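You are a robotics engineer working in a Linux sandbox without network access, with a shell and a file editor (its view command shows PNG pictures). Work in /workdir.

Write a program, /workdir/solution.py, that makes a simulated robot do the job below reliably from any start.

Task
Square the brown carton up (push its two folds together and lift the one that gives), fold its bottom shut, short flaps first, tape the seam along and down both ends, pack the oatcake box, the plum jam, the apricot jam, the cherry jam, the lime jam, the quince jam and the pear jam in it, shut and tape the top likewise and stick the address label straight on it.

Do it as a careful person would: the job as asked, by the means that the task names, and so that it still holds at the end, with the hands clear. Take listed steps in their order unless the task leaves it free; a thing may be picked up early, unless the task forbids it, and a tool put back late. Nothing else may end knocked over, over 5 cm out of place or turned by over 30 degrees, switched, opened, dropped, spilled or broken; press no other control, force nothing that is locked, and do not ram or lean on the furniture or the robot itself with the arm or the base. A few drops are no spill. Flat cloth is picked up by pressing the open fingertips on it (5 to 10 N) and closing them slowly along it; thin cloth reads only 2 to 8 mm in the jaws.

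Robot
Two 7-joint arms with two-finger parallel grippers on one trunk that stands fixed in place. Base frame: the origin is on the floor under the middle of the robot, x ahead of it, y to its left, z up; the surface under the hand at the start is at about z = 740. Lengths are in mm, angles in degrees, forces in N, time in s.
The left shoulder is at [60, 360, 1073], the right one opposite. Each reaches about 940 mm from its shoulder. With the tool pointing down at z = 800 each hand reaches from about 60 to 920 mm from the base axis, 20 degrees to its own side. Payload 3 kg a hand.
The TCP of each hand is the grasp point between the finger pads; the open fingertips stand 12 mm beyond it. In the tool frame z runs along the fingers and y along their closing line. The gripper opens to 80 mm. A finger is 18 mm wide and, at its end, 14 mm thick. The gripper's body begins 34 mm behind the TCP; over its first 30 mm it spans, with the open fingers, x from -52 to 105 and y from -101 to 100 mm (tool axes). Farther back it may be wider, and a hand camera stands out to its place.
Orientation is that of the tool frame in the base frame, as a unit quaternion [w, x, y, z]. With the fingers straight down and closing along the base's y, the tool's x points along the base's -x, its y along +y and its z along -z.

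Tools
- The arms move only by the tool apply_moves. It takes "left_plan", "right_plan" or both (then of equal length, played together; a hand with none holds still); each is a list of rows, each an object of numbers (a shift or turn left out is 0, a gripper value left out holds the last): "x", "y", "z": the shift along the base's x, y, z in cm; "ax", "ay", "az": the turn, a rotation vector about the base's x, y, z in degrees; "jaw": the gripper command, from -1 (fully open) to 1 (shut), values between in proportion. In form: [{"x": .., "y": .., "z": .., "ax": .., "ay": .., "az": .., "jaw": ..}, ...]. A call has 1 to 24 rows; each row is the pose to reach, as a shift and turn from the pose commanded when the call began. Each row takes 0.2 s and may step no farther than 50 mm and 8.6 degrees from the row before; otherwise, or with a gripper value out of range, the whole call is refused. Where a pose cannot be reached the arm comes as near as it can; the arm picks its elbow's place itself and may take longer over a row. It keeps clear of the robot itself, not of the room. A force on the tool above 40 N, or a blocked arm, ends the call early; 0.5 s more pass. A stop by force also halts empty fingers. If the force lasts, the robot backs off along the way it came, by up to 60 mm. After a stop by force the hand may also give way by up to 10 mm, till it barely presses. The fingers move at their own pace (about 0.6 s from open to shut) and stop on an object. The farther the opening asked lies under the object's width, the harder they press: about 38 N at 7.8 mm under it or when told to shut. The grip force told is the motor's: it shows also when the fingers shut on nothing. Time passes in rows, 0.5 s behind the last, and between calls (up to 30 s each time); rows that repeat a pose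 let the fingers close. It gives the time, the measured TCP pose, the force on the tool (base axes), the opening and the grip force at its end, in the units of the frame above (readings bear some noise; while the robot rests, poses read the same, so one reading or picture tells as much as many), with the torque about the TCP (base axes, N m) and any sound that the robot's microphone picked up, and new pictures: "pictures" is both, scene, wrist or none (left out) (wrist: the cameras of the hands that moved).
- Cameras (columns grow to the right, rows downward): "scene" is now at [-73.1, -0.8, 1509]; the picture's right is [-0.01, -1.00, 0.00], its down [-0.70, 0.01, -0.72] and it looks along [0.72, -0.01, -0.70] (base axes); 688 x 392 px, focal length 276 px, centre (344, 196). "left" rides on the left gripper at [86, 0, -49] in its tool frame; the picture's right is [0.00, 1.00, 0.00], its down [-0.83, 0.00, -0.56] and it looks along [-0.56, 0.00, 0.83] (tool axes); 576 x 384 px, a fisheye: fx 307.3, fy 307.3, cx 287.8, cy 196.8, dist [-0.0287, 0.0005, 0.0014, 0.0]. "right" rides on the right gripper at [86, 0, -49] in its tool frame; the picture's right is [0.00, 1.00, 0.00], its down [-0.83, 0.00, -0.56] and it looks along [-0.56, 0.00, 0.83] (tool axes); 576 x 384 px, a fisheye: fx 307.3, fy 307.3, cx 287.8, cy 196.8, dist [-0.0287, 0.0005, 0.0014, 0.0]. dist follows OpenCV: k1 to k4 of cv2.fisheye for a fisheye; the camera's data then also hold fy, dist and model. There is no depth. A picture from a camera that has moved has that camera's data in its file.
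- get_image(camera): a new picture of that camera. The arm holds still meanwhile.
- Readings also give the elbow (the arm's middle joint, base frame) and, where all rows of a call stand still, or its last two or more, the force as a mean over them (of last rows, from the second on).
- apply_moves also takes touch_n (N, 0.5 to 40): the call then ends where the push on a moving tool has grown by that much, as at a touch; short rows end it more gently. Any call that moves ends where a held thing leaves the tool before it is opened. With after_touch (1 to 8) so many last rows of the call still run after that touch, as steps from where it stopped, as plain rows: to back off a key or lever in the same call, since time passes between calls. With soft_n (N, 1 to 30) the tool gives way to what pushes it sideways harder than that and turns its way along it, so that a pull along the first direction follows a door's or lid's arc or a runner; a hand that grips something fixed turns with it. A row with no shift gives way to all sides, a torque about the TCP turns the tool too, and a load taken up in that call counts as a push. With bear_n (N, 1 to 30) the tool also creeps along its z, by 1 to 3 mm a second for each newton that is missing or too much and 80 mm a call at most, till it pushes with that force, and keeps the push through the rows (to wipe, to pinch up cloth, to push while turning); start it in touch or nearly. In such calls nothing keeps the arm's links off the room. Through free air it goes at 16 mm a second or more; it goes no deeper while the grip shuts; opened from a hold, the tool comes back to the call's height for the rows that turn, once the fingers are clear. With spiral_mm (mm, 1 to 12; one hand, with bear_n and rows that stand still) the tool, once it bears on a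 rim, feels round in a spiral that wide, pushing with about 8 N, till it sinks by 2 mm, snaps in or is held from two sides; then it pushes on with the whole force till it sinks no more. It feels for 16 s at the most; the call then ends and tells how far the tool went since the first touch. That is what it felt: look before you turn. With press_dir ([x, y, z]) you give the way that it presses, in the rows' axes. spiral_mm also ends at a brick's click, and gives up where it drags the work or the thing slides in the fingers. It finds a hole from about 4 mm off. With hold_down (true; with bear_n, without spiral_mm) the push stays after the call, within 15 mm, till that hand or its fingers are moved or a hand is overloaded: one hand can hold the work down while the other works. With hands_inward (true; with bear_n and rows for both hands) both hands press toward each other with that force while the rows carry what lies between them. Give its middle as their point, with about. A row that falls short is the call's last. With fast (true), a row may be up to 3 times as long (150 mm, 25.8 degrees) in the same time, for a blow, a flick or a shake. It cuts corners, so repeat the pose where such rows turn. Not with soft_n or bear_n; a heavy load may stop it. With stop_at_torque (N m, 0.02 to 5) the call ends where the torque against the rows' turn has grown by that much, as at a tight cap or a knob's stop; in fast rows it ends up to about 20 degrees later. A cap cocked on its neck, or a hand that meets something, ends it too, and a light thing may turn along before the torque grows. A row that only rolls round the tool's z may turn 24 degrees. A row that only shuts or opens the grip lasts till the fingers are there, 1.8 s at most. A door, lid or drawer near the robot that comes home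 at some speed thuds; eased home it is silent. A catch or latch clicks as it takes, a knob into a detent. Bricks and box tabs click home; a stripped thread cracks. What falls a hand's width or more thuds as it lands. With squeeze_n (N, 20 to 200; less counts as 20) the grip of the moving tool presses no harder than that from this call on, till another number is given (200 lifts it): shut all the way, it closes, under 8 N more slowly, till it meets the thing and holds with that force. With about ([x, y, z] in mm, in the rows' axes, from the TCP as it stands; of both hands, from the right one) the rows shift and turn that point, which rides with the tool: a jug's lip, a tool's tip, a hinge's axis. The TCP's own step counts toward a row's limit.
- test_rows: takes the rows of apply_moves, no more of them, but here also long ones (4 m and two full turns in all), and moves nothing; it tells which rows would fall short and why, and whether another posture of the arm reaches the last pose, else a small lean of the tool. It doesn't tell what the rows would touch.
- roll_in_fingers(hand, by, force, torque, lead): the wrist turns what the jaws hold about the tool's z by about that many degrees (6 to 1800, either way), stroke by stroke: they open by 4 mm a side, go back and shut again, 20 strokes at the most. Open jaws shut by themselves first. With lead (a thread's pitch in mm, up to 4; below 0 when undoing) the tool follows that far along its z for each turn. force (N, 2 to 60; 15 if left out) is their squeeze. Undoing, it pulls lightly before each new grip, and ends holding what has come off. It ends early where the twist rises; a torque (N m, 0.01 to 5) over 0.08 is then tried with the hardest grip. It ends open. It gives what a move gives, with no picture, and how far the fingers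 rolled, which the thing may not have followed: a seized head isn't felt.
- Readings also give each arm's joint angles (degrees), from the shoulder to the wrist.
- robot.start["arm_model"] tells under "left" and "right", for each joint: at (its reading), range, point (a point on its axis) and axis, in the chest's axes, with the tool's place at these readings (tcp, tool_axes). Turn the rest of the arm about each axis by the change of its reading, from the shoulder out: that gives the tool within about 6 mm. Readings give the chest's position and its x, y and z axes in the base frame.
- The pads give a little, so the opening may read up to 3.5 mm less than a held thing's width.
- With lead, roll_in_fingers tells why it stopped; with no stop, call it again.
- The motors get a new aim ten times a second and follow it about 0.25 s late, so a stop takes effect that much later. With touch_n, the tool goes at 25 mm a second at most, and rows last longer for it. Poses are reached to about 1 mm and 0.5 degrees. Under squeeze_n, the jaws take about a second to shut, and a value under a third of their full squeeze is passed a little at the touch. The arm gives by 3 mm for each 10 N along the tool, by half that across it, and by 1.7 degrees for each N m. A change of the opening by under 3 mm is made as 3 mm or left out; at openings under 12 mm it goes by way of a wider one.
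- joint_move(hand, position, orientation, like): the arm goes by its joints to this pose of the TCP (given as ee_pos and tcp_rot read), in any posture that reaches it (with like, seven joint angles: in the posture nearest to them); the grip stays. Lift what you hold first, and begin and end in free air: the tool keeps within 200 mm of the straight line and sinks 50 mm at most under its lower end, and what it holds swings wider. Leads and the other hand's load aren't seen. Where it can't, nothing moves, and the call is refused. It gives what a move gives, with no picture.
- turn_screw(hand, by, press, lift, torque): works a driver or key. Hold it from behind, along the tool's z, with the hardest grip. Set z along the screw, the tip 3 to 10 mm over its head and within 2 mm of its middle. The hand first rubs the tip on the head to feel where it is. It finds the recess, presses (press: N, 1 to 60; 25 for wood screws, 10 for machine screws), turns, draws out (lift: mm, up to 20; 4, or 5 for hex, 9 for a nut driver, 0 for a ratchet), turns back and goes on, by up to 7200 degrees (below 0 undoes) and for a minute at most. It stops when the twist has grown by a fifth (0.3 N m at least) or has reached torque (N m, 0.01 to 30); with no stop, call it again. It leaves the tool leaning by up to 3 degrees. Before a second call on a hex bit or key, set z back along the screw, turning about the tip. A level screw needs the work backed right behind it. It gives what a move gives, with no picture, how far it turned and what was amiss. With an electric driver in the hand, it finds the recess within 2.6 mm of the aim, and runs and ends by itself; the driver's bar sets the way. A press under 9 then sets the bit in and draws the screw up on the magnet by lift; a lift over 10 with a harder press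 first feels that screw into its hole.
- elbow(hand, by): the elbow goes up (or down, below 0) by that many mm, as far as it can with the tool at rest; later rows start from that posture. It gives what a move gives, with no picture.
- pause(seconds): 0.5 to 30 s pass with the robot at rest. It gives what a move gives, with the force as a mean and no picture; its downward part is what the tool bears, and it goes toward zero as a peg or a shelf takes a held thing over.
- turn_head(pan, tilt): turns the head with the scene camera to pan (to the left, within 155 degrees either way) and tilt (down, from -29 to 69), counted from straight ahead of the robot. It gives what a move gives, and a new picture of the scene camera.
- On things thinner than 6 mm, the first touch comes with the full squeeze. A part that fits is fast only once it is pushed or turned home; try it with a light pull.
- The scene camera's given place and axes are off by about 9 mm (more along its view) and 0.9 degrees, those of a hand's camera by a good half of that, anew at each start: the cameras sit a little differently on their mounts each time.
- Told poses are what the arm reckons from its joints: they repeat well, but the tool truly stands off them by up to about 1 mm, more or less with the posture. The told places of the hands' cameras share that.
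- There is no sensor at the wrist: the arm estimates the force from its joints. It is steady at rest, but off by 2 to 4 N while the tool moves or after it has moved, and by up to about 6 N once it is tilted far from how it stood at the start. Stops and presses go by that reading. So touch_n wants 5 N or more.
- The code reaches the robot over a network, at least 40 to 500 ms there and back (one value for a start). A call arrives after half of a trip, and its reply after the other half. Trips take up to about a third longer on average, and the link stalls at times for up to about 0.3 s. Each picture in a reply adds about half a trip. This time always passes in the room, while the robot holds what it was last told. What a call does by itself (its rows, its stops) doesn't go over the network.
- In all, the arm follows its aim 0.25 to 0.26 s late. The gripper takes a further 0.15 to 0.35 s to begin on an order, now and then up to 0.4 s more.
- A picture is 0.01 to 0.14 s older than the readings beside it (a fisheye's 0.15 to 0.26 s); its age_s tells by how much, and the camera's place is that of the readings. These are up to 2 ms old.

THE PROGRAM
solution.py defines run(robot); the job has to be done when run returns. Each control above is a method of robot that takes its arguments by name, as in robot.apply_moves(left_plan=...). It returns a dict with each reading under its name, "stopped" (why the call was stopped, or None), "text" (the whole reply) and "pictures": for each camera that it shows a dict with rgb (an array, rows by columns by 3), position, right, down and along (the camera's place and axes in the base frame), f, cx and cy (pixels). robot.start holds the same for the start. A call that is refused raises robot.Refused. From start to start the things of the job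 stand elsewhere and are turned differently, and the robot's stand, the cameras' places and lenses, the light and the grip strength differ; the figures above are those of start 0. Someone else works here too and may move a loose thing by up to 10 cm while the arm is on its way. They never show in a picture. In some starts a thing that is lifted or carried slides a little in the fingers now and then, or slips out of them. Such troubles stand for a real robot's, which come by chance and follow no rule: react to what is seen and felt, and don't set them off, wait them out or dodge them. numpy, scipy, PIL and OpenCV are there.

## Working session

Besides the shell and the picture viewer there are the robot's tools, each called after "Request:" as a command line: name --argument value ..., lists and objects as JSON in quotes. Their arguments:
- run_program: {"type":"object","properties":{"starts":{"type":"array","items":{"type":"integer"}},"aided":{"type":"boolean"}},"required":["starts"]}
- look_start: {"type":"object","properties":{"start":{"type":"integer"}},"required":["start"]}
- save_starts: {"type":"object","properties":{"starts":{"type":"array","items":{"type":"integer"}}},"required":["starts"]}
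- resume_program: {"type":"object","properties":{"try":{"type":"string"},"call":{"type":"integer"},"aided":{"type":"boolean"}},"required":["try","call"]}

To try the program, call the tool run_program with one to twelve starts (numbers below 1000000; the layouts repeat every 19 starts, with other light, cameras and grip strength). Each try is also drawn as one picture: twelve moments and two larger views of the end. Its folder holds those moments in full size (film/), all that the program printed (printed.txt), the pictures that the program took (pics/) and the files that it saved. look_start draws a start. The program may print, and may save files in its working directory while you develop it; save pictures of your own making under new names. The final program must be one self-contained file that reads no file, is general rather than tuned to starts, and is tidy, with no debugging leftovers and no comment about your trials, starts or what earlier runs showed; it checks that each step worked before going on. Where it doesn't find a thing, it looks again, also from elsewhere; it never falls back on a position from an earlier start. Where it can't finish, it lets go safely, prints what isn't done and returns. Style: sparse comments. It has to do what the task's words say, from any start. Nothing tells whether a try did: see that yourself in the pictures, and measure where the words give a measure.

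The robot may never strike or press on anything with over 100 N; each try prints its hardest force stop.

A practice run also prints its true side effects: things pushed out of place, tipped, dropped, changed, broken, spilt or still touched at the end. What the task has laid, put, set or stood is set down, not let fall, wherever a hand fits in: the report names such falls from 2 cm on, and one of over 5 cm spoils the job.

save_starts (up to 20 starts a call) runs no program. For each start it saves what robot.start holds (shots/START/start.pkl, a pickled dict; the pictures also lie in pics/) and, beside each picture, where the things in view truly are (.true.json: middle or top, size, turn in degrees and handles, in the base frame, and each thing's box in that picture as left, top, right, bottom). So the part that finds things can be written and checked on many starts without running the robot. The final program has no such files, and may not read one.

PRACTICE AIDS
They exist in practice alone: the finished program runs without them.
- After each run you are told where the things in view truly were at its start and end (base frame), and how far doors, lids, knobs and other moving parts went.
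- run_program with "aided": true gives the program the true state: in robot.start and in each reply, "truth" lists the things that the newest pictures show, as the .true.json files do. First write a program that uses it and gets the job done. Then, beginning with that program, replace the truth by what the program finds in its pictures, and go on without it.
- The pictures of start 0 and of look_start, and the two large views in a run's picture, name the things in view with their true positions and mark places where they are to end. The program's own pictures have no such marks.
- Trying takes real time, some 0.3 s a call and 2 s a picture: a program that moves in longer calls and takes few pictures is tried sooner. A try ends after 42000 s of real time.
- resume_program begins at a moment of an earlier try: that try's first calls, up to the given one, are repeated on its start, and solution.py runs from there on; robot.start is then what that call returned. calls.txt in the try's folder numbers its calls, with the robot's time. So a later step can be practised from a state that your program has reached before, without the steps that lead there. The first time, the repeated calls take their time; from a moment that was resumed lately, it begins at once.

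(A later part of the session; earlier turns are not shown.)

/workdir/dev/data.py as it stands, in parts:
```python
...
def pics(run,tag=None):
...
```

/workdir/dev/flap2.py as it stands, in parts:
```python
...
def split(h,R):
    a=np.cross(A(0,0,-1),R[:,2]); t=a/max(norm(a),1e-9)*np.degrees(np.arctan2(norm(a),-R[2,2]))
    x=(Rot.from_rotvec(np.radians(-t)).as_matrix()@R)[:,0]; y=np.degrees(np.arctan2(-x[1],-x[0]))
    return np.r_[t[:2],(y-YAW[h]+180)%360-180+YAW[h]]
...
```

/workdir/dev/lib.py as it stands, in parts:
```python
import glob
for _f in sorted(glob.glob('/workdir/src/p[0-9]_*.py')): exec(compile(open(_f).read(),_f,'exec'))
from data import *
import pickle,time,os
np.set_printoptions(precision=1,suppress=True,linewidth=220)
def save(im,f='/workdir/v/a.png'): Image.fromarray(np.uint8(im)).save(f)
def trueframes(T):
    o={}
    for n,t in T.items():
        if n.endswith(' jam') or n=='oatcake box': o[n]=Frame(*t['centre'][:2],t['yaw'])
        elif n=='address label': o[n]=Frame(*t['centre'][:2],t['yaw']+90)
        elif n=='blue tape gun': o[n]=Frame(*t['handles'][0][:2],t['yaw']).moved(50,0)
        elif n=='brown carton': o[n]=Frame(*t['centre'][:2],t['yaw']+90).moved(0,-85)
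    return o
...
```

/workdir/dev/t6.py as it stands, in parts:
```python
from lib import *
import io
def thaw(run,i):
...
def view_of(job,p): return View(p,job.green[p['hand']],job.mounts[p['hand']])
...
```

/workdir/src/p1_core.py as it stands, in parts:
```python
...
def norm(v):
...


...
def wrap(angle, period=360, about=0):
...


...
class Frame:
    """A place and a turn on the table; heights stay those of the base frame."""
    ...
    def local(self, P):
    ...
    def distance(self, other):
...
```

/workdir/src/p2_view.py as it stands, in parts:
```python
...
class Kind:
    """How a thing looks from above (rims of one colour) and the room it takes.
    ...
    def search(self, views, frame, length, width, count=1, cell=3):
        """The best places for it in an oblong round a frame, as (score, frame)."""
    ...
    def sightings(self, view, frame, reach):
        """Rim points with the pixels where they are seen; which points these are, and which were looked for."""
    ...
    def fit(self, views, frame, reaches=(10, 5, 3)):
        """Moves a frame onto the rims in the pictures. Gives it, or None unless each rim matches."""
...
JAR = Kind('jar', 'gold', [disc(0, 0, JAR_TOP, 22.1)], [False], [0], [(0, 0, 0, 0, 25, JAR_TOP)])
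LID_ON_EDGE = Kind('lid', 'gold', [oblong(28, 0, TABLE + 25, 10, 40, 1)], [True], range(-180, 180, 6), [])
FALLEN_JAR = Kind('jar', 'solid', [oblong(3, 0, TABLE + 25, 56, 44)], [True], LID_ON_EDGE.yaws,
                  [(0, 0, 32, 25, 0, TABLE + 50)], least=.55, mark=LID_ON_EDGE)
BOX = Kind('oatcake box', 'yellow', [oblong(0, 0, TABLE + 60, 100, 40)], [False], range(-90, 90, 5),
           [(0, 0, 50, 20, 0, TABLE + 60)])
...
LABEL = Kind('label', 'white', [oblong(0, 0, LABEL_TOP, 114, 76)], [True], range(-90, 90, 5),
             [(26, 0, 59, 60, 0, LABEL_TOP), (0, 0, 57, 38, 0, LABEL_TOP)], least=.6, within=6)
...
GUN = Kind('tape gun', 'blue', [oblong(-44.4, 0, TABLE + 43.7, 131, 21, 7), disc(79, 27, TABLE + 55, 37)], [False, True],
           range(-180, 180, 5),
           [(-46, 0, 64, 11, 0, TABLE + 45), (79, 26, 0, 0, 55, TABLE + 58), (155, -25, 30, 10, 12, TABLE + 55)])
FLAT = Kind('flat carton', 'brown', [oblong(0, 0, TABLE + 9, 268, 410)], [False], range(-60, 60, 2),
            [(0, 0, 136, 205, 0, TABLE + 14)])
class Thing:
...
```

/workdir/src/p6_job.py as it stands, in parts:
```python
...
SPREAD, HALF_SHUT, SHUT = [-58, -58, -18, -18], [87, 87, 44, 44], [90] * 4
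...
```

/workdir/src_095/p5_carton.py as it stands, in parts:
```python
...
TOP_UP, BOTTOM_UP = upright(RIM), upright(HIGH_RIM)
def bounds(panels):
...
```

View /workdir/v/a.png

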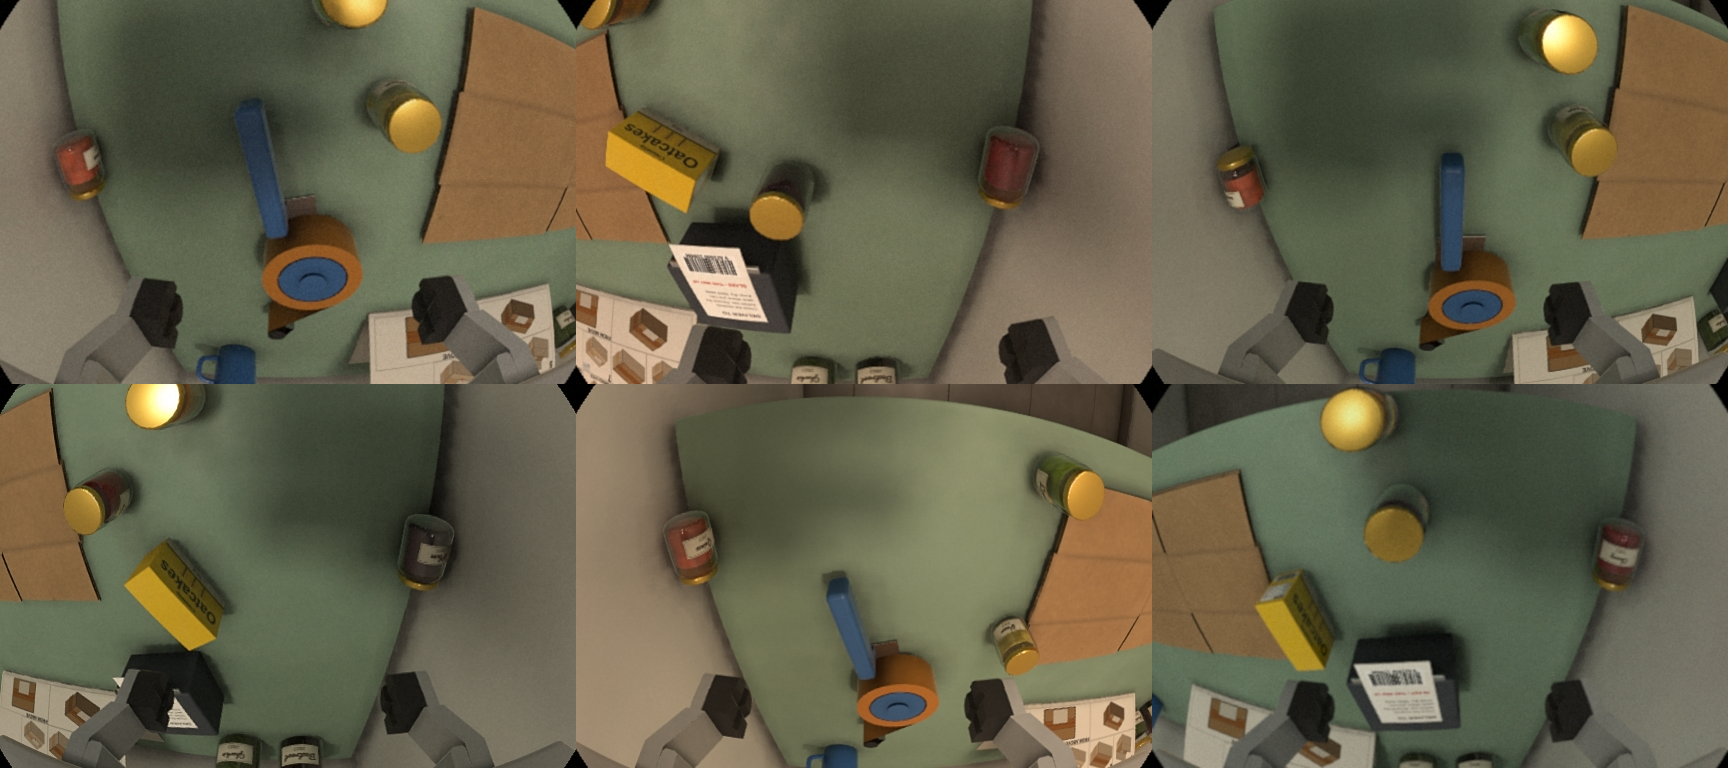

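```bash
cd /workdir/dev; cat > t64.py <<'E'
from t6 import *
SOLID=Kind('jar','solid',FALLEN_JAR.rims,[True],FALLEN_JAR.yaws,[])
def cases():
  for run in sorted(os.listdir('/workdir/runs')):
    if run[:3] not in ('085','086','087','088','095','097','098'): continue
    fs=sorted(glob.glob(f'/workdir/runs/{run}/state*_*.pkl')) or sorted(glob.glob(f'/workdir/runs/08[24]_{run[4:]}/state*_*.pkl'))
    if not fs: continue
    job=thaw(fs[0].split('/')[3],int(fs[0].split('state')[1].split('_')[0])); TT={}
    for p in pics(run):
        TT.update(p['truth']); w=p['rec']['where']
        if 'look_at' not in w: continue
        v=view_of(job,p)
        for n,t in p['truth'].items():
            if n.endswith('jam') and 760<t['centre'][2]<768 and norm(v.position[:2]-t['centre'][:2])<230:
                F=trueframes(TT); job.bot.things=[Thing(JAR if k.endswith('jam') else {'oatcake box':BOX,'address label':LABEL,'blue tape gun':GUN,'brown carton':FLAT}[k],f) for k,f in F.items() if k!=n and not(k=='brown carton' and p['rec']['tag']=='packing')]
                if p['rec']['tag']=='packing': c=Thing(FLAT,job.work); c.blocks=bounds(TOP_UP(SPREAD)); job.bot.things.append(c)
                yield run,p,v,n,t,job
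if __name__=='__main__':
  for run,p,v,n,t,job in cases():
    f=Frame(*t['centre'][:2],0); jar=Thing(JAR,Frame(*(v.position[:2]+(f.origin[:2]-v.position[:2])*.3),0))
    s,g=FALLEN_JAR.search([v],f,60,60)[0]; lid=LID_ON_EDGE.search([v],g,12,12)[0][0]; so=SOLID.search([v],g,12,12)[0][0]
    FALLEN_JAR.least=0; false=[round(a,2) for a,b in job.sightings(FALLEN_JAR,jar,[v],400) if b.distance(f)>30]
    up=[(round(a,2),round(b.distance(f))) for a,b in job.sightings(JAR,jar,[v],400) if JAR.fit([v],b)]
    print(run,p['rec']['n'],n[:4],'wall%4.0f'%(job.bot.half_width+15-abs(job.bot.table.local(f.origin)[1])),'s %.2f solid %.2f lid %.2f jar %.2f'%(s,so,lid,JAR.search([v],g,120,120)[0][0]),(g.origin-f.origin)[:2],round(wrap(g.yaw-t['yaw']-90,180)),round(wrap(g.yaw)),'false',false,'up',up)
E
python3 t64.py
```

```text
086_start19 195 apri wall 357 s 0.83 solid 0.08 lid 0.00 jar 0.55 [-9. -9.] 88 0 false [0.49] up [(0.58, 107), (0.54, 17)]
086_start19 195 cher wall 249 s 0.85 solid 0.08 lid 0.00 jar 0.25 [9. 6.] 8 -168 false [0.49] up [(0.57, 109)]
086_start19 198 apri wall 357 s 0.72 solid 0.08 lid 0.00 jar 0.47 [-12.   0.] 64 -24 false [] up [(0.58, 119)]
086_start19 198 cher wall 249 s 0.95 solid 0.08 lid 0.00 jar 0.26 [6. 3.] 2 -174 false [] up [(0.58, 116)]
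086_start19 201 apri wall 357 s 0.81 solid 0.08 lid 0.00 jar 0.65 [6. 6.] -8 -96 false [] up [(0.63, 13)]
086_start19 201 cher wall 249 s 0.84 solid 0.08 lid 0.00 jar 0.24 [6. 3.] 2 -174 false [] up []
086_start19 204 apri wall 357 s 0.81 solid 0.08 lid 0.00 jar 0.68 [ 0. -6.] -2 90 false [] up [(0.69, 6)]
086_start19 204 cher wall 249 s 0.85 solid 0.08 lid 0.00 jar 0.17 [ 3. -3.] -4 -180 false [] up []
086_start19 207 lime wall 302 s 0.94 solid 0.08 lid 0.00 jar 0.22 [ 0. -6.] -4 114 false [0.42] up [(0.49, 82)]
086_start19 210 lime wall 302 s 0.92 solid 0.08 lid 0.00 jar 0.20 [ 0. -3.] -4 114 false [] up []
086_start19 210 quin wall 131 s 0.84 solid 0.08 lid 0.00 jar 0.25 [3. 0.] 13 -162 false [] up [(0.51, 202)]
086_start19 210 pear wall 331 s 0.81 solid 0.08 lid 0.00 jar 0.56 [-3. -6.] -12 108 false [] up [(0.51, 30)]
086_start19 226 quin wall 131 s 0.83 solid 0.08 lid 0.00 jar 0.31 [6. 3.] 13 -162 false [0.45] up []
086_start19 229 quin wall 131 s 0.89 solid 0.08 lid 0.00 jar 0.30 [6. 0.] 1 -174 false [0.4] up [(0.47, 193)]
086_start19 232 quin wall 131 s 0.91 solid 0.08 lid 0.00 jar 0.22 [3. 0.] 1 -174 false [] up []
086_start19 232 pear wall 331 s 0.66 solid 0.08 lid 0.00 jar 0.55 [-6. -3.] -6 114 false [] up [(0.55, 29)]
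086_start19 235 quin wall 131 s 0.71 solid 0.08 lid 0.00 jar 0.16 [0. 0.] 1 -174 false [] up []
086_start19 235 pear wall 331 s 0.86 solid 0.08 lid 0.00 jar 0.42 [-3. -6.] -6 114 false [] up [(0.4, 25)]
086_start19 238 quin wall 131 s 0.77 solid 0.08 lid 0.00 jar 0.19 [ 0. -3.] 1 -174 false [] up []
086_start19 238 pear wall 331 s 0.87 solid 0.08 lid 0.00 jar 0.32 [-3. -3.] -6 114 false [] up []
086_start19 254 quin wall 131 s 0.74 solid 0.08 lid 0.00 jar 0.17 [3. 0.] 1 -174 false [] up []
087_start19 196 plum wall 168 s 0.91 solid 0.08 lid 0.00 jar 0.25 [ 6. -3.] -7 156 false [] up []
087_start19 196 apri wall 357 s 0.00 solid 0.00 lid 0.00 jar 0.00 [-30. -30.] 88 -180 false [0.44] up []
087_start19 196 cher wall 249 s 0.00 solid 0.00 lid 0.00 jar 0.00 [-30. -30.] -4 -180 false [0.42] up []
087_start19 199 plum wall 168 s 0.91 solid 0.08 lid 0.00 jar 0.26 [ 6. -3.] -7 156 false [0.43] up []
087_start19 199 apri wall 357 s 0.00 solid 0.00 lid 0.00 jar 0.00 [-30. -30.] 88 -180 false [0.44] up []
087_start19 199 cher wall 249 s 0.00 solid 0.00 lid 0.00 jar 0.00 [-30. -30.] -4 -180 false [0.43] up []
087_start19 213 apri wall 357 s 0.56 solid 0.07 lid 0.00 jar 0.34 [21.  3.] -38 -126 false [] up []
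087_start19 213 cher wall 249 s 0.00 solid 0.02 lid 0.00 jar 0.29 [ -3. -30.] -4 -180 false [] up []
087_start19 216 apri wall 357 s 0.82 solid 0.08 lid 0.00 jar 0.53 [-6. -6.] -86 6 false [0.5] up [(0.53, 18)]
087_start19 216 cher wall 249 s 0.83 solid 0.08 lid 0.00 jar 0.28 [9. 6.] 2 -174 false [0.5] up [(0.55, 114)]
087_start19 219 apri wall 357 s 0.72 solid 0.08 lid 0.00 jar 0.49 [-9. -6.] 82 -6 false [] up [(0.53, 113)]
087_start19 219 cher wall 249 s 0.94 solid 0.08 lid 0.00 jar 0.27 [6. 3.] 2 -174 false [] up []
087_start19 225 apri wall 357 s 0.81 solid 0.08 lid 0.00 jar 0.63 [6. 6.] -8 -96 false [] up []
087_start19 225 cher wall 249 s 0.84 solid 0.08 lid 0.00 jar 0.26 [6. 3.] 2 -174 false [] up []
087_start19 228 apri wall 357 s 0.81 solid 0.08 lid 0.00 jar 0.66 [ 0. -6.] -2 90 false [] up [(0.69, 8)]
087_start19 228 cher wall 249 s 0.88 solid 0.08 lid 0.00 jar 0.20 [3. 6.] 8 -168 false [] up []
087_start19 237 apri wall 357 s 0.77 solid 0.08 lid 0.00 jar 0.54 [-6.  6.] 16 -72 false [] up []
087_start19 237 cher wall 249 s 0.98 solid 0.08 lid 0.00 jar 0.23 [3. 0.] 2 -174 false [] up []
087_start19 240 apri wall 357 s 0.73 solid 0.08 lid 0.00 jar 0.49 [-9. -6.] 82 -6 false [] up []
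087_start19 240 cher wall 249 s 0.94 solid 0.08 lid 0.00 jar 0.27 [6. 3.] 2 -174 false [] up []
087_start19 246 apri wall 357 s 0.81 solid 0.08 lid 0.00 jar 0.65 [3. 6.] 4 -84 false [] up []
087_start19 246 cher wall 249 s 0.92 solid 0.08 lid 0.00 jar 0.26 [6. 3.] 2 -174 false [] up []
087_start19 249 apri wall 357 s 0.81 solid 0.08 lid 0.00 jar 0.67 [3. 6.] -8 -96 false [] up [(0.67, 10)]
087_start19 249 cher wall 249 s 0.91 solid 0.08 lid 0.00 jar 0.19 [3. 3.] 2 -174 false [] up []
087_start19 255 apri wall 357 s 0.81 solid 0.08 lid 0.00 jar 0.55 [-9. -9.] 88 0 false [0.49] up [(0.54, 18), (0.5, 98)]
087_start19 255 cher wall 249 s 0.83 solid 0.08 lid 0.00 jar 0.27 [9. 6.] 2 -174 false [0.5] up []
087_start19 258 apri wall 357 s 0.77 solid 0.08 lid 0.00 jar 0.48 [-9. -6.] 82 -6 false [] up [(0.54, 113), (0.47, 14)]
087_start19 258 cher wall 249 s 0.94 solid 0.08 lid 0.00 jar 0.29 [6. 3.] 2 -174 false [] up [(0.55, 115)]
087_start19 264 apri wall 357 s 0.82 solid 0.08 lid 0.00 jar 0.64 [6. 6.] -8 -96 false [] up []
087_start19 264 cher wall 249 s 0.90 solid 0.08 lid 0.00 jar 0.26 [6. 3.] 2 -174 false [] up []
087_start19 267 apri wall 357 s 0.80 solid 0.08 lid 0.00 jar 0.67 [3. 6.] -8 -96 false [] up [(0.67, 5)]
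087_start19 267 cher wall 249 s 0.88 solid 0.08 lid 0.00 jar 0.19 [3. 6.] 8 -168 false [] up []
087_start19 273 apri wall 357 s 0.82 solid 0.08 lid 0.00 jar 0.52 [-9. -9.] 88 0 false [0.49] up [(0.5, 19)]
087_start19 273 cher wall 249 s 0.84 solid 0.08 lid 0.00 jar 0.29 [9. 3.] 2 -174 false [0.48] up [(0.53, 114)]
087_start19 276 apri wall 357 s 0.79 solid 0.08 lid 0.00 jar 0.49 [-9. -3.] 82 -6 false [] up [(0.58, 118), (0.54, 13)]
087_start19 276 cher wall 249 s 0.95 solid 0.08 lid 0.00 jar 0.28 [6. 3.] 2 -174 false [] up [(0.58, 114)]
087_start19 282 apri wall 357 s 0.80 solid 0.08 lid 0.00 jar 0.66 [3. 6.] 4 -84 false [] up [(0.66, 14)]
087_start19 282 cher wall 249 s 0.87 solid 0.08 lid 0.00 jar 0.25 [6. 3.] 2 -174 false [] up [(0.41, 104)]
087_start19 285 apri wall 357 s 0.81 solid 0.08 lid 0.00 jar 0.66 [ 0. -6.] -2 90 false [] up [(0.7, 9)]
087_start19 285 cher wall 249 s 0.88 solid 0.08 lid 0.00 jar 0.19 [ 3. -3.] -4 -180 false [] up []
087_start19 291 apri wall 357 s 0.82 solid 0.08 lid 0.00 jar 0.50 [-9. -9.] 88 0 false [0.49] up [(0.54, 101), (0.53, 18)]
087_start19 291 cher wall 249 s 0.82 solid 0.08 lid 0.00 jar 0.29 [9. 3.] -4 -180 false [0.47] up [(0.54, 113)]
087_start19 294 apri wall 357 s 0.77 solid 0.08 lid 0.00 jar 0.49 [-9. -6.] 82 -6 false [] up [(0.55, 113), (0.54, 14)]
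087_start19 294 cher wall 249 s 0.95 solid 0.08 lid 0.00 jar 0.29 [6. 3.] 2 -174 false [] up []
087_start19 300 apri wall 357 s 0.81 solid 0.08 lid 0.00 jar 0.64 [3. 6.] 4 -84 false [] up []
087_start19 300 cher wall 249 s 0.88 solid 0.08 lid 0.00 jar 0.25 [6. 3.] 2 -174 false [] up []
087_start19 303 apri wall 357 s 0.80 solid 0.08 lid 0.00 jar 0.66 [3. 6.] -8 -96 false [] up [(0.67, 5)]
087_start19 303 cher wall 249 s 0.94 solid 0.08 lid 0.00 jar 0.22 [3. 3.] 2 -174 false [] up []
087_start19 309 apri wall 357 s 0.81 solid 0.08 lid 0.00 jar 0.50 [-9. -9.] 88 0 false [0.49] up [(0.57, 106), (0.55, 18)]
087_start19 309 cher wall 249 s 0.82 solid 0.08 lid 0.00 jar 0.28 [9. 6.] 2 -174 false [0.5] up []
087_start19 312 apri wall 357 s 0.79 solid 0.08 lid 0.00 jar 0.48 [-9. -3.] 82 -6 false [] up [(0.54, 113), (0.47, 14)]
087_start19 312 cher wall 249 s 0.94 solid 0.08 lid 0.00 jar 0.28 [6. 3.] 2 -174 false [] up []
087_start19 318 apri wall 357 s 0.81 solid 0.08 lid 0.00 jar 0.64 [6. 6.] -8 -96 false [] up []
087_start19 318 cher wall 249 s 0.91 solid 0.08 lid 0.00 jar 0.26 [6. 3.] 2 -174 false [] up []
087_start19 321 apri wall 357 s 0.81 solid 0.08 lid 0.00 jar 0.67 [ 0. -6.] -2 90 false [] up [(0.67, 7)]
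087_start19 321 cher wall 249 s 0.89 solid 0.08 lid 0.00 jar 0.20 [3. 3.] 2 -174 false [] up []
087_start19 327 apri wall 357 s 0.82 solid 0.08 lid 0.00 jar 0.53 [-9. -9.] 88 0 false [0.5] up [(0.51, 20)]
087_start19 327 cher wall 249 s 0.82 solid 0.08 lid 0.00 jar 0.29 [9. 3.] -4 -180 false [0.5] up [(0.52, 113)]
087_start19 330 apri wall 357 s 0.72 solid 0.08 lid 0.00 jar 0.47 [-12.   0.] 64 -24 false [] up [(0.53, 110), (0.47, 15)]
087_start19 330 cher wall 249 s 0.94 solid 0.08 lid 0.00 jar 0.28 [6. 3.] 2 -174 false [] up [(0.53, 112)]
087_start19 336 apri wall 357 s 0.80 solid 0.08 lid 0.00 jar 0.65 [3. 6.] 4 -84 false [] up [(0.67, 15)]
087_start19 336 cher wall 249 s 0.93 solid 0.08 lid 0.00 jar 0.26 [6. 3.] 2 -174 false [] up []
087_start19 339 apri wall 357 s 0.80 solid 0.08 lid 0.00 jar 0.68 [3. 6.] -8 -96 false [] up [(0.67, 7)]
087_start19 339 cher wall 249 s 0.90 solid 0.08 lid 0.00 jar 0.20 [3. 3.] 2 -174 false [] up []
087_start19 345 apri wall 357 s 0.80 solid 0.08 lid 0.00 jar 0.55 [-9. -9.] 88 0 false [0.5] up [(0.53, 17)]
087_start19 345 cher wall 249 s 0.84 solid 0.08 lid 0.00 jar 0.29 [9. 3.] 2 -174 false [0.51] up []
087_start19 348 apri wall 357 s 0.78 solid 0.08 lid 0.00 jar 0.48 [-9. -6.] 82 -6 false [] up [(0.56, 115)]
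087_start19 348 cher wall 249 s 0.95 solid 0.08 lid 0.00 jar 0.28 [6. 3.] 2 -174 false [] up [(0.56, 112)]
087_start19 354 apri wall 357 s 0.80 solid 0.08 lid 0.00 jar 0.65 [3. 6.] 4 -84 false [] up [(0.64, 15)]
087_start19 354 cher wall 249 s 0.92 solid 0.08 lid 0.00 jar 0.25 [6. 3.] 2 -174 false [] up [(0.4, 103)]
087_start19 357 apri wall 357 s 0.80 solid 0.08 lid 0.00 jar 0.67 [3. 6.] -8 -96 false [] up [(0.68, 11)]
087_start19 357 cher wall 249 s 0.89 solid 0.08 lid 0.00 jar 0.20 [3. 3.] 2 -174 false [] up []
087_start19 363 apri wall 357 s 0.81 solid 0.08 lid 0.00 jar 0.55 [-9. -9.] 88 0 false [0.49] up [(0.52, 17)]
087_start19 363 cher wall 249 s 0.83 solid 0.08 lid 0.00 jar 0.28 [9. 6.] 2 -174 false [0.49] up []
087_start19 366 apri wall 357 s 0.74 solid 0.08 lid 0.00 jar 0.48 [-9. -3.] 82 -6 false [] up [(0.56, 116), (0.48, 15)]
087_start19 366 cher wall 249 s 0.94 solid 0.08 lid 0.00 jar 0.28 [6. 3.] 2 -174 false [] up []
087_start19 372 apri wall 357 s 0.79 solid 0.08 lid 0.00 jar 0.64 [6. 6.] -8 -96 false [] up [(0.65, 15)]
087_start19 372 cher wall 249 s 0.94 solid 0.08 lid 0.00 jar 0.26 [6. 3.] 2 -174 false [] up []
087_start19 375 apri wall 357 s 0.79 solid 0.08 lid 0.00 jar 0.66 [3. 6.] -8 -96 false [] up [(0.67, 8)]
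087_start19 375 cher wall 249 s 0.91 solid 0.08 lid 0.00 jar 0.21 [3. 3.] 2 -174 false [] up []
087_start19 381 apri wall 357 s 0.82 solid 0.08 lid 0.00 jar 0.52 [-9. -9.] 88 0 false [0.47] up [(0.56, 98), (0.54, 18)]
087_start19 381 cher wall 249 s 0.84 solid 0.08 lid 0.00 jar 0.26 [9. 6.] 2 -174 false [0.48] up []
087_start19 384 apri wall 357 s 0.79 solid 0.08 lid 0.00 jar 0.47 [-9. -3.] 82 -6 false [] up [(0.53, 118), (0.5, 14)]
087_start19 384 cher wall 249 s 0.95 solid 0.08 lid 0.00 jar 0.29 [6. 3.] 2 -174 false [] up [(0.54, 113)]
087_start19 390 apri wall 357 s 0.80 solid 0.08 lid 0.00 jar 0.64 [3. 6.] 4 -84 false [] up []
087_start19 390 cher wall 249 s 0.94 solid 0.08 lid 0.00 jar 0.25 [6. 3.] 2 -174 false [] up []
087_start19 393 apri wall 357 s 0.80 solid 0.08 lid 0.00 jar 0.66 [3. 6.] -8 -96 false [] up [(0.67, 6)]
087_start19 393 cher wall 249 s 0.91 solid 0.08 lid 0.00 jar 0.21 [3. 3.] 2 -174 false [] up []
087_start19 399 apri wall 357 s 0.82 solid 0.08 lid 0.00 jar 0.55 [-9. -9.] 88 0 false [0.49] up [(0.51, 17)]
087_start19 399 cher wall 249 s 0.84 solid 0.08 lid 0.00 jar 0.29 [9. 3.] 2 -174 false [0.5] up []
087_start19 402 apri wall 357 s 0.77 solid 0.08 lid 0.00 jar 0.49 [-9. -6.] 82 -6 false [] up [(0.51, 16)]
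087_start19 402 cher wall 249 s 0.94 solid 0.08 lid 0.00 jar 0.28 [6. 3.] 2 -174 false [] up [(0.56, 114)]
087_start19 408 apri wall 357 s 0.81 solid 0.08 lid 0.00 jar 0.64 [6. 6.] -8 -96 false [] up []
087_start19 408 cher wall 249 s 0.94 solid 0.08 lid 0.00 jar 0.25 [6. 3.] 2 -174 false [] up []
087_start19 411 apri wall 357 s 0.80 solid 0.08 lid 0.00 jar 0.67 [3. 6.] -8 -96 false [] up [(0.67, 5)]
087_start19 411 cher wall 249 s 0.88 solid 0.08 lid 0.00 jar 0.18 [ 3. -3.] -4 -180 false [] up []
087_start19 417 apri wall 357 s 0.81 solid 0.08 lid 0.00 jar 0.55 [-9. -9.] 88 0 false [0.49] up [(0.58, 110), (0.54, 17)]
087_start19 417 cher wall 249 s 0.84 solid 0.08 lid 0.00 jar 0.28 [9. 3.] 2 -174 false [0.5] up [(0.58, 108)]
087_start19 420 apri wall 357 s 0.78 solid 0.08 lid 0.00 jar 0.47 [-9. -3.] 82 -6 false [] up [(0.58, 118), (0.51, 13)]
087_start19 420 cher wall 249 s 0.95 solid 0.08 lid 0.00 jar 0.28 [6. 3.] 2 -174 false [] up [(0.58, 115)]
087_start19 426 apri wall 357 s 0.80 solid 0.08 lid 0.00 jar 0.65 [3. 6.] 4 -84 false [] up [(0.66, 16)]
087_start19 426 cher wall 249 s 0.92 solid 0.08 lid 0.00 jar 0.26 [6. 3.] 2 -174 false [] up []
087_start19 429 apri wall 357 s 0.81 solid 0.08 lid 0.00 jar 0.66 [3. 6.] -8 -96 false [] up [(0.66, 7)]
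087_start19 429 cher wall 249 s 0.93 solid 0.08 lid 0.00 jar 0.21 [3. 3.] 2 -174 false [] up []
087_start19 435 apri wall 357 s 0.82 solid 0.08 lid 0.00 jar 0.53 [-9. -9.] 88 0 false [0.49] up [(0.52, 17)]
087_start19 435 cher wall 249 s 0.81 solid 0.08 lid 0.00 jar 0.27 [9. 6.] 2 -174 false [0.5] up []
087_start19 438 apri wall 357 s 0.77 solid 0.08 lid 0.00 jar 0.46 [-9. -6.] 82 -6 false [] up [(0.54, 112), (0.49, 13)]
087_start19 438 cher wall 249 s 0.95 solid 0.08 lid 0.00 jar 0.29 [6. 3.] 2 -174 false [] up [(0.54, 113)]
087_start19 444 apri wall 357 s 0.79 solid 0.08 lid 0.00 jar 0.65 [3. 6.] 4 -84 false [] up []
087_start19 444 cher wall 249 s 0.95 solid 0.08 lid 0.00 jar 0.26 [6. 3.] 2 -174 false [] up []
087_start19 447 apri wall 357 s 0.80 solid 0.08 lid 0.00 jar 0.67 [3. 6.] -8 -96 false [] up []
087_start19 447 cher wall 249 s 0.94 solid 0.08 lid 0.00 jar 0.20 [3. 0.] -4 -180 false [] up []
087_start19 453 apri wall 357 s 0.81 solid 0.08 lid 0.00 jar 0.55 [-9. -9.] 88 0 false [0.5] up [(0.53, 17)]
087_start19 453 cher wall 249 s 0.84 solid 0.08 lid 0.00 jar 0.30 [9. 3.] 2 -174 false [0.5] up []
087_start19 456 apri wall 357 s 0.78 solid 0.08 lid 0.00 jar 0.48 [-9. -3.] 82 -6 false [] up [(0.53, 108), (0.51, 14)]
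087_start19 456 cher wall 249 s 0.94 solid 0.08 lid 0.00 jar 0.28 [6. 3.] 2 -174 false [] up [(0.53, 113)]
087_start19 462 apri wall 357 s 0.81 solid 0.08 lid 0.00 jar 0.65 [6. 6.] -8 -96 false [] up []
087_start19 462 cher wall 249 s 0.90 solid 0.08 lid 0.00 jar 0.26 [6. 6.] 8 -168 false [] up []
087_start19 465 apri wall 357 s 0.80 solid 0.08 lid 0.00 jar 0.68 [3. 6.] -8 -96 false [] up [(0.68, 6)]
087_start19 465 cher wall 249 s 0.88 solid 0.08 lid 0.00 jar 0.19 [3. 3.] 2 -174 false [] up []
087_start19 471 apri wall 357 s 0.81 solid 0.08 lid 0.00 jar 0.55 [-9. -9.] 88 0 false [0.5] up [(0.56, 107), (0.53, 17)]
087_start19 471 cher wall 249 s 0.83 solid 0.08 lid 0.00 jar 0.27 [9. 6.] 2 -174 false [0.5] up [(0.57, 109)]
087_start19 474 apri wall 357 s 0.76 solid 0.08 lid 0.00 jar 0.48 [-9. -6.] 82 -6 false [] up [(0.55, 112), (0.5, 15)]
< truncated lines 145-412 >
...7 s 0.84 solid 0.08 lid 0.00 jar 0.65 [ 0. -6.] -2 90 false [] up [(0.65, 11)]
087_start19 1103 cher wall 249 s 0.96 solid 0.08 lid 0.00 jar 0.22 [3. 0.] 2 -174 false [] up []
087_start19 1112 apri wall 357 s 0.81 solid 0.08 lid 0.00 jar 0.50 [-6.  6.] 16 -72 false [] up [(0.48, 13)]
087_start19 1112 cher wall 249 s 0.95 solid 0.08 lid 0.00 jar 0.25 [3. 6.] 2 -174 false [] up []
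087_start19 1115 apri wall 357 s 0.74 solid 0.08 lid 0.00 jar 0.48 [-9. -6.] 82 -6 false [] up []
087_start19 1115 cher wall 249 s 0.94 solid 0.08 lid 0.00 jar 0.28 [6. 3.] 2 -174 false [] up []
087_start19 1121 apri wall 357 s 0.81 solid 0.08 lid 0.00 jar 0.65 [6. 6.] -8 -96 false [] up [(0.65, 14)]
087_start19 1121 cher wall 249 s 0.88 solid 0.08 lid 0.00 jar 0.25 [6. 3.] 2 -174 false [] up []
087_start19 1124 apri wall 357 s 0.84 solid 0.08 lid 0.00 jar 0.65 [ 0. -6.] -2 90 false [] up [(0.68, 6)]
087_start19 1124 cher wall 249 s 0.95 solid 0.08 lid 0.00 jar 0.21 [3. 0.] 2 -174 false [] up []
087_start19 1131 apri wall 357 s 0.82 solid 0.08 lid 0.00 jar 0.51 [-9. -9.] 88 0 false [0.5] up [(0.56, 96), (0.49, 20)]
087_start19 1131 cher wall 249 s 0.85 solid 0.08 lid 0.00 jar 0.24 [9. 6.] 8 -168 false [0.5] up []
087_start19 1135 apri wall 357 s 0.75 solid 0.08 lid 0.00 jar 0.50 [-9. -3.] 82 -6 false [] up [(0.53, 116), (0.47, 16)]
087_start19 1135 cher wall 249 s 0.91 solid 0.08 lid 0.00 jar 0.30 [6. 3.] -4 -180 false [] up [(0.54, 115)]
087_start19 1141 apri wall 357 s 0.81 solid 0.08 lid 0.00 jar 0.64 [ 0. -3.] -2 90 false [] up []
087_start19 1141 cher wall 249 s 0.96 solid 0.08 lid 0.00 jar 0.26 [6. 3.] 2 -174 false [] up []
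087_start19 1144 apri wall 357 s 0.81 solid 0.08 lid 0.00 jar 0.67 [3. 6.] -8 -96 false [] up [(0.67, 9)]
087_start19 1144 cher wall 249 s 0.96 solid 0.08 lid 0.00 jar 0.21 [3. 0.] 2 -174 false [] up []
087_start19 1151 apri wall 357 s 0.82 solid 0.08 lid 0.00 jar 0.54 [-9. -9.] 88 0 false [0.51] up [(0.54, 96), (0.52, 19)]
087_start19 1151 cher wall 249 s 0.83 solid 0.08 lid 0.00 jar 0.27 [9. 6.] 2 -174 false [0.5] up [(0.54, 109)]
087_start19 1154 apri wall 357 s 0.64 solid 0.08 lid 0.00 jar 0.50 [  0. -18.] -8 84 false [] up [(0.47, 15)]
087_start19 1154 cher wall 249 s 0.94 solid 0.08 lid 0.00 jar 0.28 [6. 3.] 2 -174 false [] up [(0.55, 116)]
087_start19 1160 apri wall 357 s 0.81 solid 0.08 lid 0.00 jar 0.64 [6. 6.] -8 -96 false [] up [(0.66, 15)]
087_start19 1160 cher wall 249 s 0.93 solid 0.08 lid 0.00 jar 0.26 [6. 3.] 2 -174 false [] up []
087_start19 1163 apri wall 357 s 0.84 solid 0.08 lid 0.00 jar 0.64 [-3. -3.] -2 90 false [] up [(0.66, 7)]
087_start19 1163 cher wall 249 s 0.96 solid 0.08 lid 0.00 jar 0.20 [3. 0.] 2 -174 false [] up []
087_start19 1170 apri wall 357 s 0.82 solid 0.08 lid 0.00 jar 0.51 [-9. -9.] 88 0 false [0.48] up [(0.51, 19)]
087_start19 1170 cher wall 249 s 0.83 solid 0.08 lid 0.00 jar 0.26 [9. 6.] 2 -174 false [0.47] up [(0.56, 115)]
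087_start19 1174 apri wall 357 s 0.72 solid 0.08 lid 0.00 jar 0.48 [-9. -3.] 82 -6 false [] up [(0.53, 116), (0.5, 15)]
087_start19 1174 cher wall 249 s 0.93 solid 0.08 lid 0.00 jar 0.30 [6. 6.] 2 -174 false [] up []
087_start19 1180 apri wall 357 s 0.81 solid 0.08 lid 0.00 jar 0.63 [6. 6.] -8 -96 false [] up []
087_start19 1180 cher wall 249 s 0.90 solid 0.08 lid 0.00 jar 0.25 [6. 6.] 8 -168 false [] up []
087_start19 1183 apri wall 357 s 0.81 solid 0.08 lid 0.00 jar 0.66 [3. 6.] -8 -96 false [] up [(0.66, 7)]
087_start19 1183 cher wall 249 s 0.96 solid 0.08 lid 0.00 jar 0.21 [3. 0.] 2 -174 false [] up []
087_start19 1190 apri wall 357 s 0.81 solid 0.08 lid 0.00 jar 0.52 [-9. -9.] 88 0 false [0.5] up [(0.57, 96), (0.52, 19)]
087_start19 1190 cher wall 249 s 0.83 solid 0.08 lid 0.00 jar 0.28 [9. 6.] 2 -174 false [0.5] up [(0.57, 115)]
087_start19 1194 apri wall 357 s 0.71 solid 0.08 lid 0.00 jar 0.47 [-12.   0.] 64 -24 false [] up []
087_start19 1194 cher wall 249 s 0.94 solid 0.08 lid 0.00 jar 0.30 [6. 3.] 2 -174 false [] up []
087_start19 1200 apri wall 357 s 0.81 solid 0.08 lid 0.00 jar 0.64 [6. 6.] -8 -96 false [] up []
087_start19 1200 cher wall 249 s 0.87 solid 0.08 lid 0.00 jar 0.25 [6. 3.] 2 -174 false [] up []
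087_start19 1203 apri wall 357 s 0.84 solid 0.08 lid 0.00 jar 0.65 [ 0. -6.] -2 90 false [] up [(0.68, 10)]
087_start19 1203 cher wall 249 s 0.96 solid 0.08 lid 0.00 jar 0.22 [3. 0.] 2 -174 false [] up []
087_start19 1210 apri wall 357 s 0.81 solid 0.08 lid 0.00 jar 0.52 [-9. -9.] 88 0 false [0.51] up [(0.51, 19)]
087_start19 1210 cher wall 249 s 0.84 solid 0.08 lid 0.00 jar 0.29 [9. 3.] 2 -174 false [0.51] up []
087_start19 1213 apri wall 357 s 0.72 solid 0.08 lid 0.00 jar 0.50 [-12.   0.] 64 -24 false [] up [(0.53, 113)]
087_start19 1213 cher wall 249 s 0.94 solid 0.08 lid 0.00 jar 0.28 [6. 3.] 2 -174 false [] up []
087_start19 1219 apri wall 357 s 0.80 solid 0.08 lid 0.00 jar 0.65 [6. 6.] -8 -96 false [] up [(0.65, 13), (0.42, 92)]
087_start19 1219 cher wall 249 s 0.88 solid 0.08 lid 0.00 jar 0.24 [ 6. -3.] -4 -180 false [] up [(0.43, 105)]
087_start19 1222 apri wall 357 s 0.84 solid 0.08 lid 0.00 jar 0.66 [ 0. -6.] -2 90 false [] up [(0.67, 10)]
087_start19 1222 cher wall 249 s 0.96 solid 0.08 lid 0.00 jar 0.22 [3. 0.] 2 -174 false [] up []
087_start19 1228 apri wall 357 s 0.82 solid 0.08 lid 0.00 jar 0.57 [-9. -9.] 88 0 false [0.5] up [(0.56, 103), (0.55, 16)]
087_start19 1228 cher wall 249 s 0.83 solid 0.08 lid 0.00 jar 0.27 [9. 6.] 2 -174 false [0.5] up []
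087_start19 1232 apri wall 357 s 0.71 solid 0.08 lid 0.00 jar 0.47 [-12.   0.] 64 -24 false [] up []
087_start19 1232 cher wall 249 s 0.94 solid 0.08 lid 0.00 jar 0.29 [6. 3.] 2 -174 false [] up []
087_start19 1238 apri wall 357 s 0.81 solid 0.08 lid 0.00 jar 0.64 [6. 6.] -8 -96 false [] up [(0.65, 16)]
087_start19 1238 cher wall 249 s 0.93 solid 0.08 lid 0.00 jar 0.26 [6. 3.] 2 -174 false [] up []
087_start19 1241 apri wall 357 s 0.84 solid 0.08 lid 0.00 jar 0.65 [ 0. -6.] -2 90 false [] up [(0.67, 8)]
087_start19 1241 cher wall 249 s 0.97 solid 0.08 lid 0.00 jar 0.21 [3. 0.] 2 -174 false [] up []
087_start19 1248 apri wall 357 s 0.81 solid 0.08 lid 0.00 jar 0.55 [-9. -9.] 88 0 false [0.49] up [(0.54, 18)]
087_start19 1248 cher wall 249 s 0.83 solid 0.08 lid 0.00 jar 0.27 [9. 6.] 2 -174 false [0.48] up []
087_start19 1251 apri wall 357 s 0.72 solid 0.08 lid 0.00 jar 0.48 [-9. -6.] 82 -6 false [] up [(0.56, 113)]
087_start19 1251 cher wall 249 s 0.94 solid 0.08 lid 0.00 jar 0.28 [6. 3.] 2 -174 false [] up [(0.56, 114)]
087_start19 1257 apri wall 357 s 0.81 solid 0.08 lid 0.00 jar 0.64 [3. 6.] 4 -84 false [] up [(0.66, 14), (0.42, 92)]
087_start19 1257 cher wall 249 s 0.96 solid 0.08 lid 0.00 jar 0.26 [6. 3.] 2 -174 false [] up [(0.41, 106)]
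087_start19 1260 apri wall 357 s 0.83 solid 0.08 lid 0.00 jar 0.66 [ 0. -6.] -2 90 false [] up [(0.66, 11)]
087_start19 1260 cher wall 249 s 0.96 solid 0.08 lid 0.00 jar 0.23 [3. 0.] 2 -174 false [] up []
087_start19 1267 apri wall 357 s 0.82 solid 0.08 lid 0.00 jar 0.55 [-9. -9.] 88 0 false [0.49] up [(0.56, 111), (0.53, 16)]
087_start19 1267 cher wall 249 s 0.84 solid 0.08 lid 0.00 jar 0.27 [9. 3.] 2 -174 false [0.49] up []
087_start19 1270 apri wall 357 s 0.69 solid 0.08 lid 0.00 jar 0.50 [-9. -6.] -86 6 false [] up [(0.57, 116)]
087_start19 1270 cher wall 249 s 0.94 solid 0.08 lid 0.00 jar 0.29 [6. 3.] 2 -174 false [] up [(0.56, 114)]
087_start19 1276 apri wall 357 s 0.80 solid 0.08 lid 0.00 jar 0.66 [6. 6.] -8 -96 false [] up [(0.66, 13)]
087_start19 1276 cher wall 249 s 0.95 solid 0.08 lid 0.00 jar 0.25 [6. 3.] 2 -174 false [] up []
087_start19 1279 apri wall 357 s 0.83 solid 0.08 lid 0.00 jar 0.65 [ 0. -6.] -2 90 false [] up [(0.66, 11)]
087_start19 1279 cher wall 249 s 0.96 solid 0.08 lid 0.00 jar 0.21 [3. 0.] 2 -174 false [] up []
087_start19 1286 apri wall 357 s 0.81 solid 0.08 lid 0.00 jar 0.57 [-9. -9.] 88 0 false [0.5] up [(0.55, 20)]
087_start19 1286 cher wall 249 s 0.84 solid 0.08 lid 0.00 jar 0.27 [9. 3.] 2 -174 false [0.49] up []
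087_start19 1289 apri wall 357 s 0.71 solid 0.08 lid 0.00 jar 0.49 [-12.   0.] 64 -24 false [] up [(0.54, 117)]
087_start19 1289 cher wall 249 s 0.94 solid 0.08 lid 0.00 jar 0.30 [6. 3.] 2 -174 false [] up [(0.54, 114)]
087_start19 1295 apri wall 357 s 0.83 solid 0.08 lid 0.00 jar 0.64 [-3. -3.] -2 90 false [] up [(0.65, 14)]
087_start19 1295 cher wall 249 s 0.85 solid 0.08 lid 0.00 jar 0.26 [9. 3.] 8 -168 false [] up []
087_start19 1298 apri wall 357 s 0.83 solid 0.08 lid 0.00 jar 0.65 [-3. -3.] -2 90 false [] up [(0.66, 11)]
087_start19 1298 cher wall 249 s 0.97 solid 0.08 lid 0.00 jar 0.20 [3. 0.] 2 -174 false [] up []
087_start19 1304 apri wall 357 s 0.81 solid 0.08 lid 0.00 jar 0.55 [-9. -9.] 88 0 false [0.47] up [(0.57, 17)]
087_start19 1304 cher wall 249 s 0.84 solid 0.08 lid 0.00 jar 0.28 [9. 3.] 2 -174 false [] up [(0.56, 114)]
087_start19 1307 apri wall 357 s 0.71 solid 0.08 lid 0.00 jar 0.48 [-12.   0.] 64 -24 false [] up [(0.52, 118)]
087_start19 1307 cher wall 249 s 0.94 solid 0.08 lid 0.00 jar 0.29 [6. 3.] 2 -174 false [] up [(0.52, 113)]
087_start19 1313 apri wall 357 s 0.81 solid 0.08 lid 0.00 jar 0.65 [3. 6.] 4 -84 false [] up []
087_start19 1313 cher wall 249 s 0.88 solid 0.08 lid 0.00 jar 0.25 [6. 6.] 8 -168 false [] up []
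087_start19 1316 apri wall 357 s 0.82 solid 0.08 lid 0.00 jar 0.66 [ 0. -6.] -2 90 false [] up [(0.66, 7)]
087_start19 1316 cher wall 249 s 0.96 solid 0.08 lid 0.00 jar 0.22 [3. 0.] 2 -174 false [] up []
087_start19 1323 apri wall 357 s 0.81 solid 0.08 lid 0.00 jar 0.53 [-9. -9.] 88 0 false [0.47] up [(0.53, 19)]
087_start19 1323 cher wall 249 s 0.85 solid 0.08 lid 0.00 jar 0.24 [9. 6.] 8 -168 false [0.47] up []
087_start19 1326 apri wall 357 s 0.72 solid 0.08 lid 0.00 jar 0.49 [-12.   0.] 64 -24 false [] up [(0.56, 117)]
087_start19 1326 cher wall 249 s 0.94 solid 0.08 lid 0.00 jar 0.30 [6. 3.] 2 -174 false [] up [(0.56, 116)]
087_start19 1332 apri wall 357 s 0.80 solid 0.08 lid 0.00 jar 0.65 [3. 6.] 4 -84 false [] up [(0.66, 14)]
087_start19 1332 cher wall 249 s 0.94 solid 0.08 lid 0.00 jar 0.26 [6. 3.] 2 -174 false [] up []
087_start19 1335 apri wall 357 s 0.82 solid 0.08 lid 0.00 jar 0.66 [ 0. -6.] -2 90 false [] up [(0.66, 10)]
087_start19 1335 cher wall 249 s 0.96 solid 0.08 lid 0.00 jar 0.20 [3. 0.] 2 -174 false [] up []
087_start19 1342 apri wall 357 s 0.81 solid 0.08 lid 0.00 jar 0.54 [-9. -9.] 88 0 false [0.5] up [(0.56, 97), (0.53, 19)]
087_start19 1342 cher wall 249 s 0.85 solid 0.08 lid 0.00 jar 0.25 [9. 6.] 8 -168 false [0.49] up [(0.58, 114)]
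087_start19 1345 apri wall 357 s 0.71 solid 0.08 lid 0.00 jar 0.48 [-12.   0.] 64 -24 false [] up []
087_start19 1345 cher wall 249 s 0.94 solid 0.08 lid 0.00 jar 0.29 [6. 3.] 2 -174 false [] up []
087_start19 1351 apri wall 357 s 0.81 solid 0.08 lid 0.00 jar 0.65 [6. 6.] -8 -96 false [] up [(0.67, 16)]
087_start19 1351 cher wall 249 s 0.87 solid 0.08 lid 0.00 jar 0.26 [6. 3.] 2 -174 false [] up []
087_start19 1354 apri wall 357 s 0.81 solid 0.08 lid 0.00 jar 0.66 [-3. -3.] -2 90 false [] up [(0.66, 10)]
087_start19 1354 cher wall 249 s 0.96 solid 0.08 lid 0.00 jar 0.21 [3. 0.] 2 -174 false [] up []
088_start26 176 plum wall 235 s 0.83 solid 0.08 lid 0.00 jar 0.23 [9. 0.] 0 -180 false [] up []
088_start26 176 apri wall  61 s 0.86 solid 0.08 lid 0.00 jar 0.61 [-3. -9.] -5 66 false [] up [(0.61, 20)]
088_start26 176 cher wall 357 s 0.83 solid 0.08 lid 0.00 jar 0.32 [  6. -12.] -8 120 false [] up []
088_start26 179 plum wall 235 s 0.93 solid 0.08 lid 0.00 jar 0.21 [3. 3.] 6 -174 false [] up [(0.46, 95)]
088_start26 179 apri wall  61 s 0.85 solid 0.08 lid 0.00 jar 0.64 [-6. -9.] -5 66 false [] up [(0.63, 17), (0.42, 253)]
088_start26 179 cher wall 357 s 0.89 solid 0.08 lid 0.00 jar 0.33 [ 6. -9.] -8 120 false [0.58] up []
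088_start26 196 apri wall  61 s 0.88 solid 0.08 lid 0.00 jar 0.31 [6. 6.] 1 -108 false [] up []
088_start26 202 apri wall  61 s 0.84 solid 0.08 lid 0.00 jar 0.59 [6. 6.] 1 -108 false [] up [(0.58, 20)]
088_start26 205 cher wall 357 s 0.95 solid 0.08 lid 0.00 jar 0.25 [ 3. -3.] 4 132 false [] up []
088_start26 208 cher wall 357 s 0.93 solid 0.08 lid 0.00 jar 0.19 [ 0. -3.] 4 132 false [0.53] up []
088_start26 230 lime wall 317 s 0.25 solid 0.07 lid 0.00 jar 0.21 [21. -6.] 20 54 false [] up [(0.68, 101)]
088_start26 230 quin wall 233 s 0.30 solid 0.08 lid 0.00 jar 0.19 [  0. -15.] -8 144 false [] up [(0.67, 138)]
088_start26 233 lime wall 317 s 0.40 solid 0.08 lid 0.00 jar 0.19 [6. 3.] 14 48 false [] up [(0.59, 114)]
088_start26 233 quin wall 233 s 0.15 solid 0.08 lid 0.00 jar 0.21 [21.  3.] -26 -54 false [] up [(0.58, 144)]
088_start26 233 pear wall 338 s 0.83 solid 0.08 lid 0.00 jar 0.60 [ 6. -3.] 3 138 false [] up [(0.6, 40)]
088_start26 253 quin wall 233 s 0.28 solid 0.08 lid 0.00 jar 0.20 [12.  3.] 4 156 false [] up []
088_start26 256 quin wall 233 s 0.38 solid 0.08 lid 0.00 jar 0.23 [ 6. -6.] -20 -48 false [] up []
088_start26 259 quin wall 233 s 0.46 solid 0.08 lid 0.00 jar 0.22 [ 9. -3.] -20 -48 false [] up []
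088_start26 259 pear wall 338 s 0.84 solid 0.08 lid 0.00 jar 0.48 [ 0. -3.] 3 138 false [] up []
088_start26 271 quin wall 232 s 0.36 solid 0.08 lid 0.00 jar 0.22 [ 9. -3.] -23 -48 false [] up []
088_start26 274 quin wall 232 s 0.44 solid 0.08 lid 0.00 jar 0.23 [ 3. -6.] -17 -42 false [] up []
088_start26 274 pear wall 338 s 0.84 solid 0.08 lid 0.00 jar 0.44 [ 0. -3.] 3 138 false [] up []
088_start26 289 pear wall 338 s 0.86 solid 0.08 lid 0.00 jar 0.49 [-3. -6.] -9 126 false [] up []
088_start26 292 pear wall 338 s 0.85 solid 0.08 lid 0.00 jar 0.49 [ 0. -6.] 3 138 false [] up []
088_start26 295 pear wall 338 s 0.92 solid 0.08 lid 0.00 jar 0.38 [ 3. -3.] 3 138 false [] up [(0.74, 102)]
088_start26 298 pear wall 338 s 0.86 solid 0.08 lid 0.00 jar 0.41 [ 0. -3.] 3 138 false [] up []
095_start51 383 pear wall  64 s 0.54 solid 0.08 lid 0.00 jar 0.33 [-6. -3.] -14 -114 false [] up []
095_start51 388 pear wall  64 s 0.76 solid 0.08 lid 0.00 jar 0.46 [-9.  3.] 88 -12 false [0.31] up [(0.45, 21)]
095_start51 391 pear wall  64 s 0.53 solid 0.08 lid 0.00 jar 0.31 [-6. -3.] -14 -114 false [] up []
097_start57 88 cher wall  29 s 0.04 solid 0.08 lid 0.00 jar 0.23 [27.  9.] 65 -114 false [] up []
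097_start57 94 cher wall  29 s 0.01 solid 0.08 lid 0.00 jar 0.21 [18. 12.] -55 -54 false [] up []
097_start60 77 plum wall  24 s 0.03 solid 0.08 lid 0.00 jar 0.20 [21. 12.] -54 -54 false [] up []
097_start61 43 quin wall  20 s 0.36 solid 0.08 lid 0.00 jar 0.24 [-9. 12.] 36 36 false [] up []
097_start61 46 quin wall  20 s 0.21 solid 0.08 lid 0.00 jar 0.24 [ 18. -15.] 54 54 false [] up []
097_start61 72 cher wall  27 s 0.09 solid 0.08 lid 0.00 jar 0.21 [24. 12.] 51 -126 false [] up []
097_start61 78 cher wall  27 s 0.00 solid 0.08 lid 0.00 jar 0.20 [27. 21.] 33 -144 false [] up []
097_start61 81 cher wall  27 s 0.10 solid 0.08 lid 0.00 jar 0.21 [27. 12.] 51 -126 false [] up []
097_start61 87 cher wall  27 s 0.04 solid 0.03 lid 0.00 jar 0.20 [ 24. -24.] -39 144 false [] up []
```

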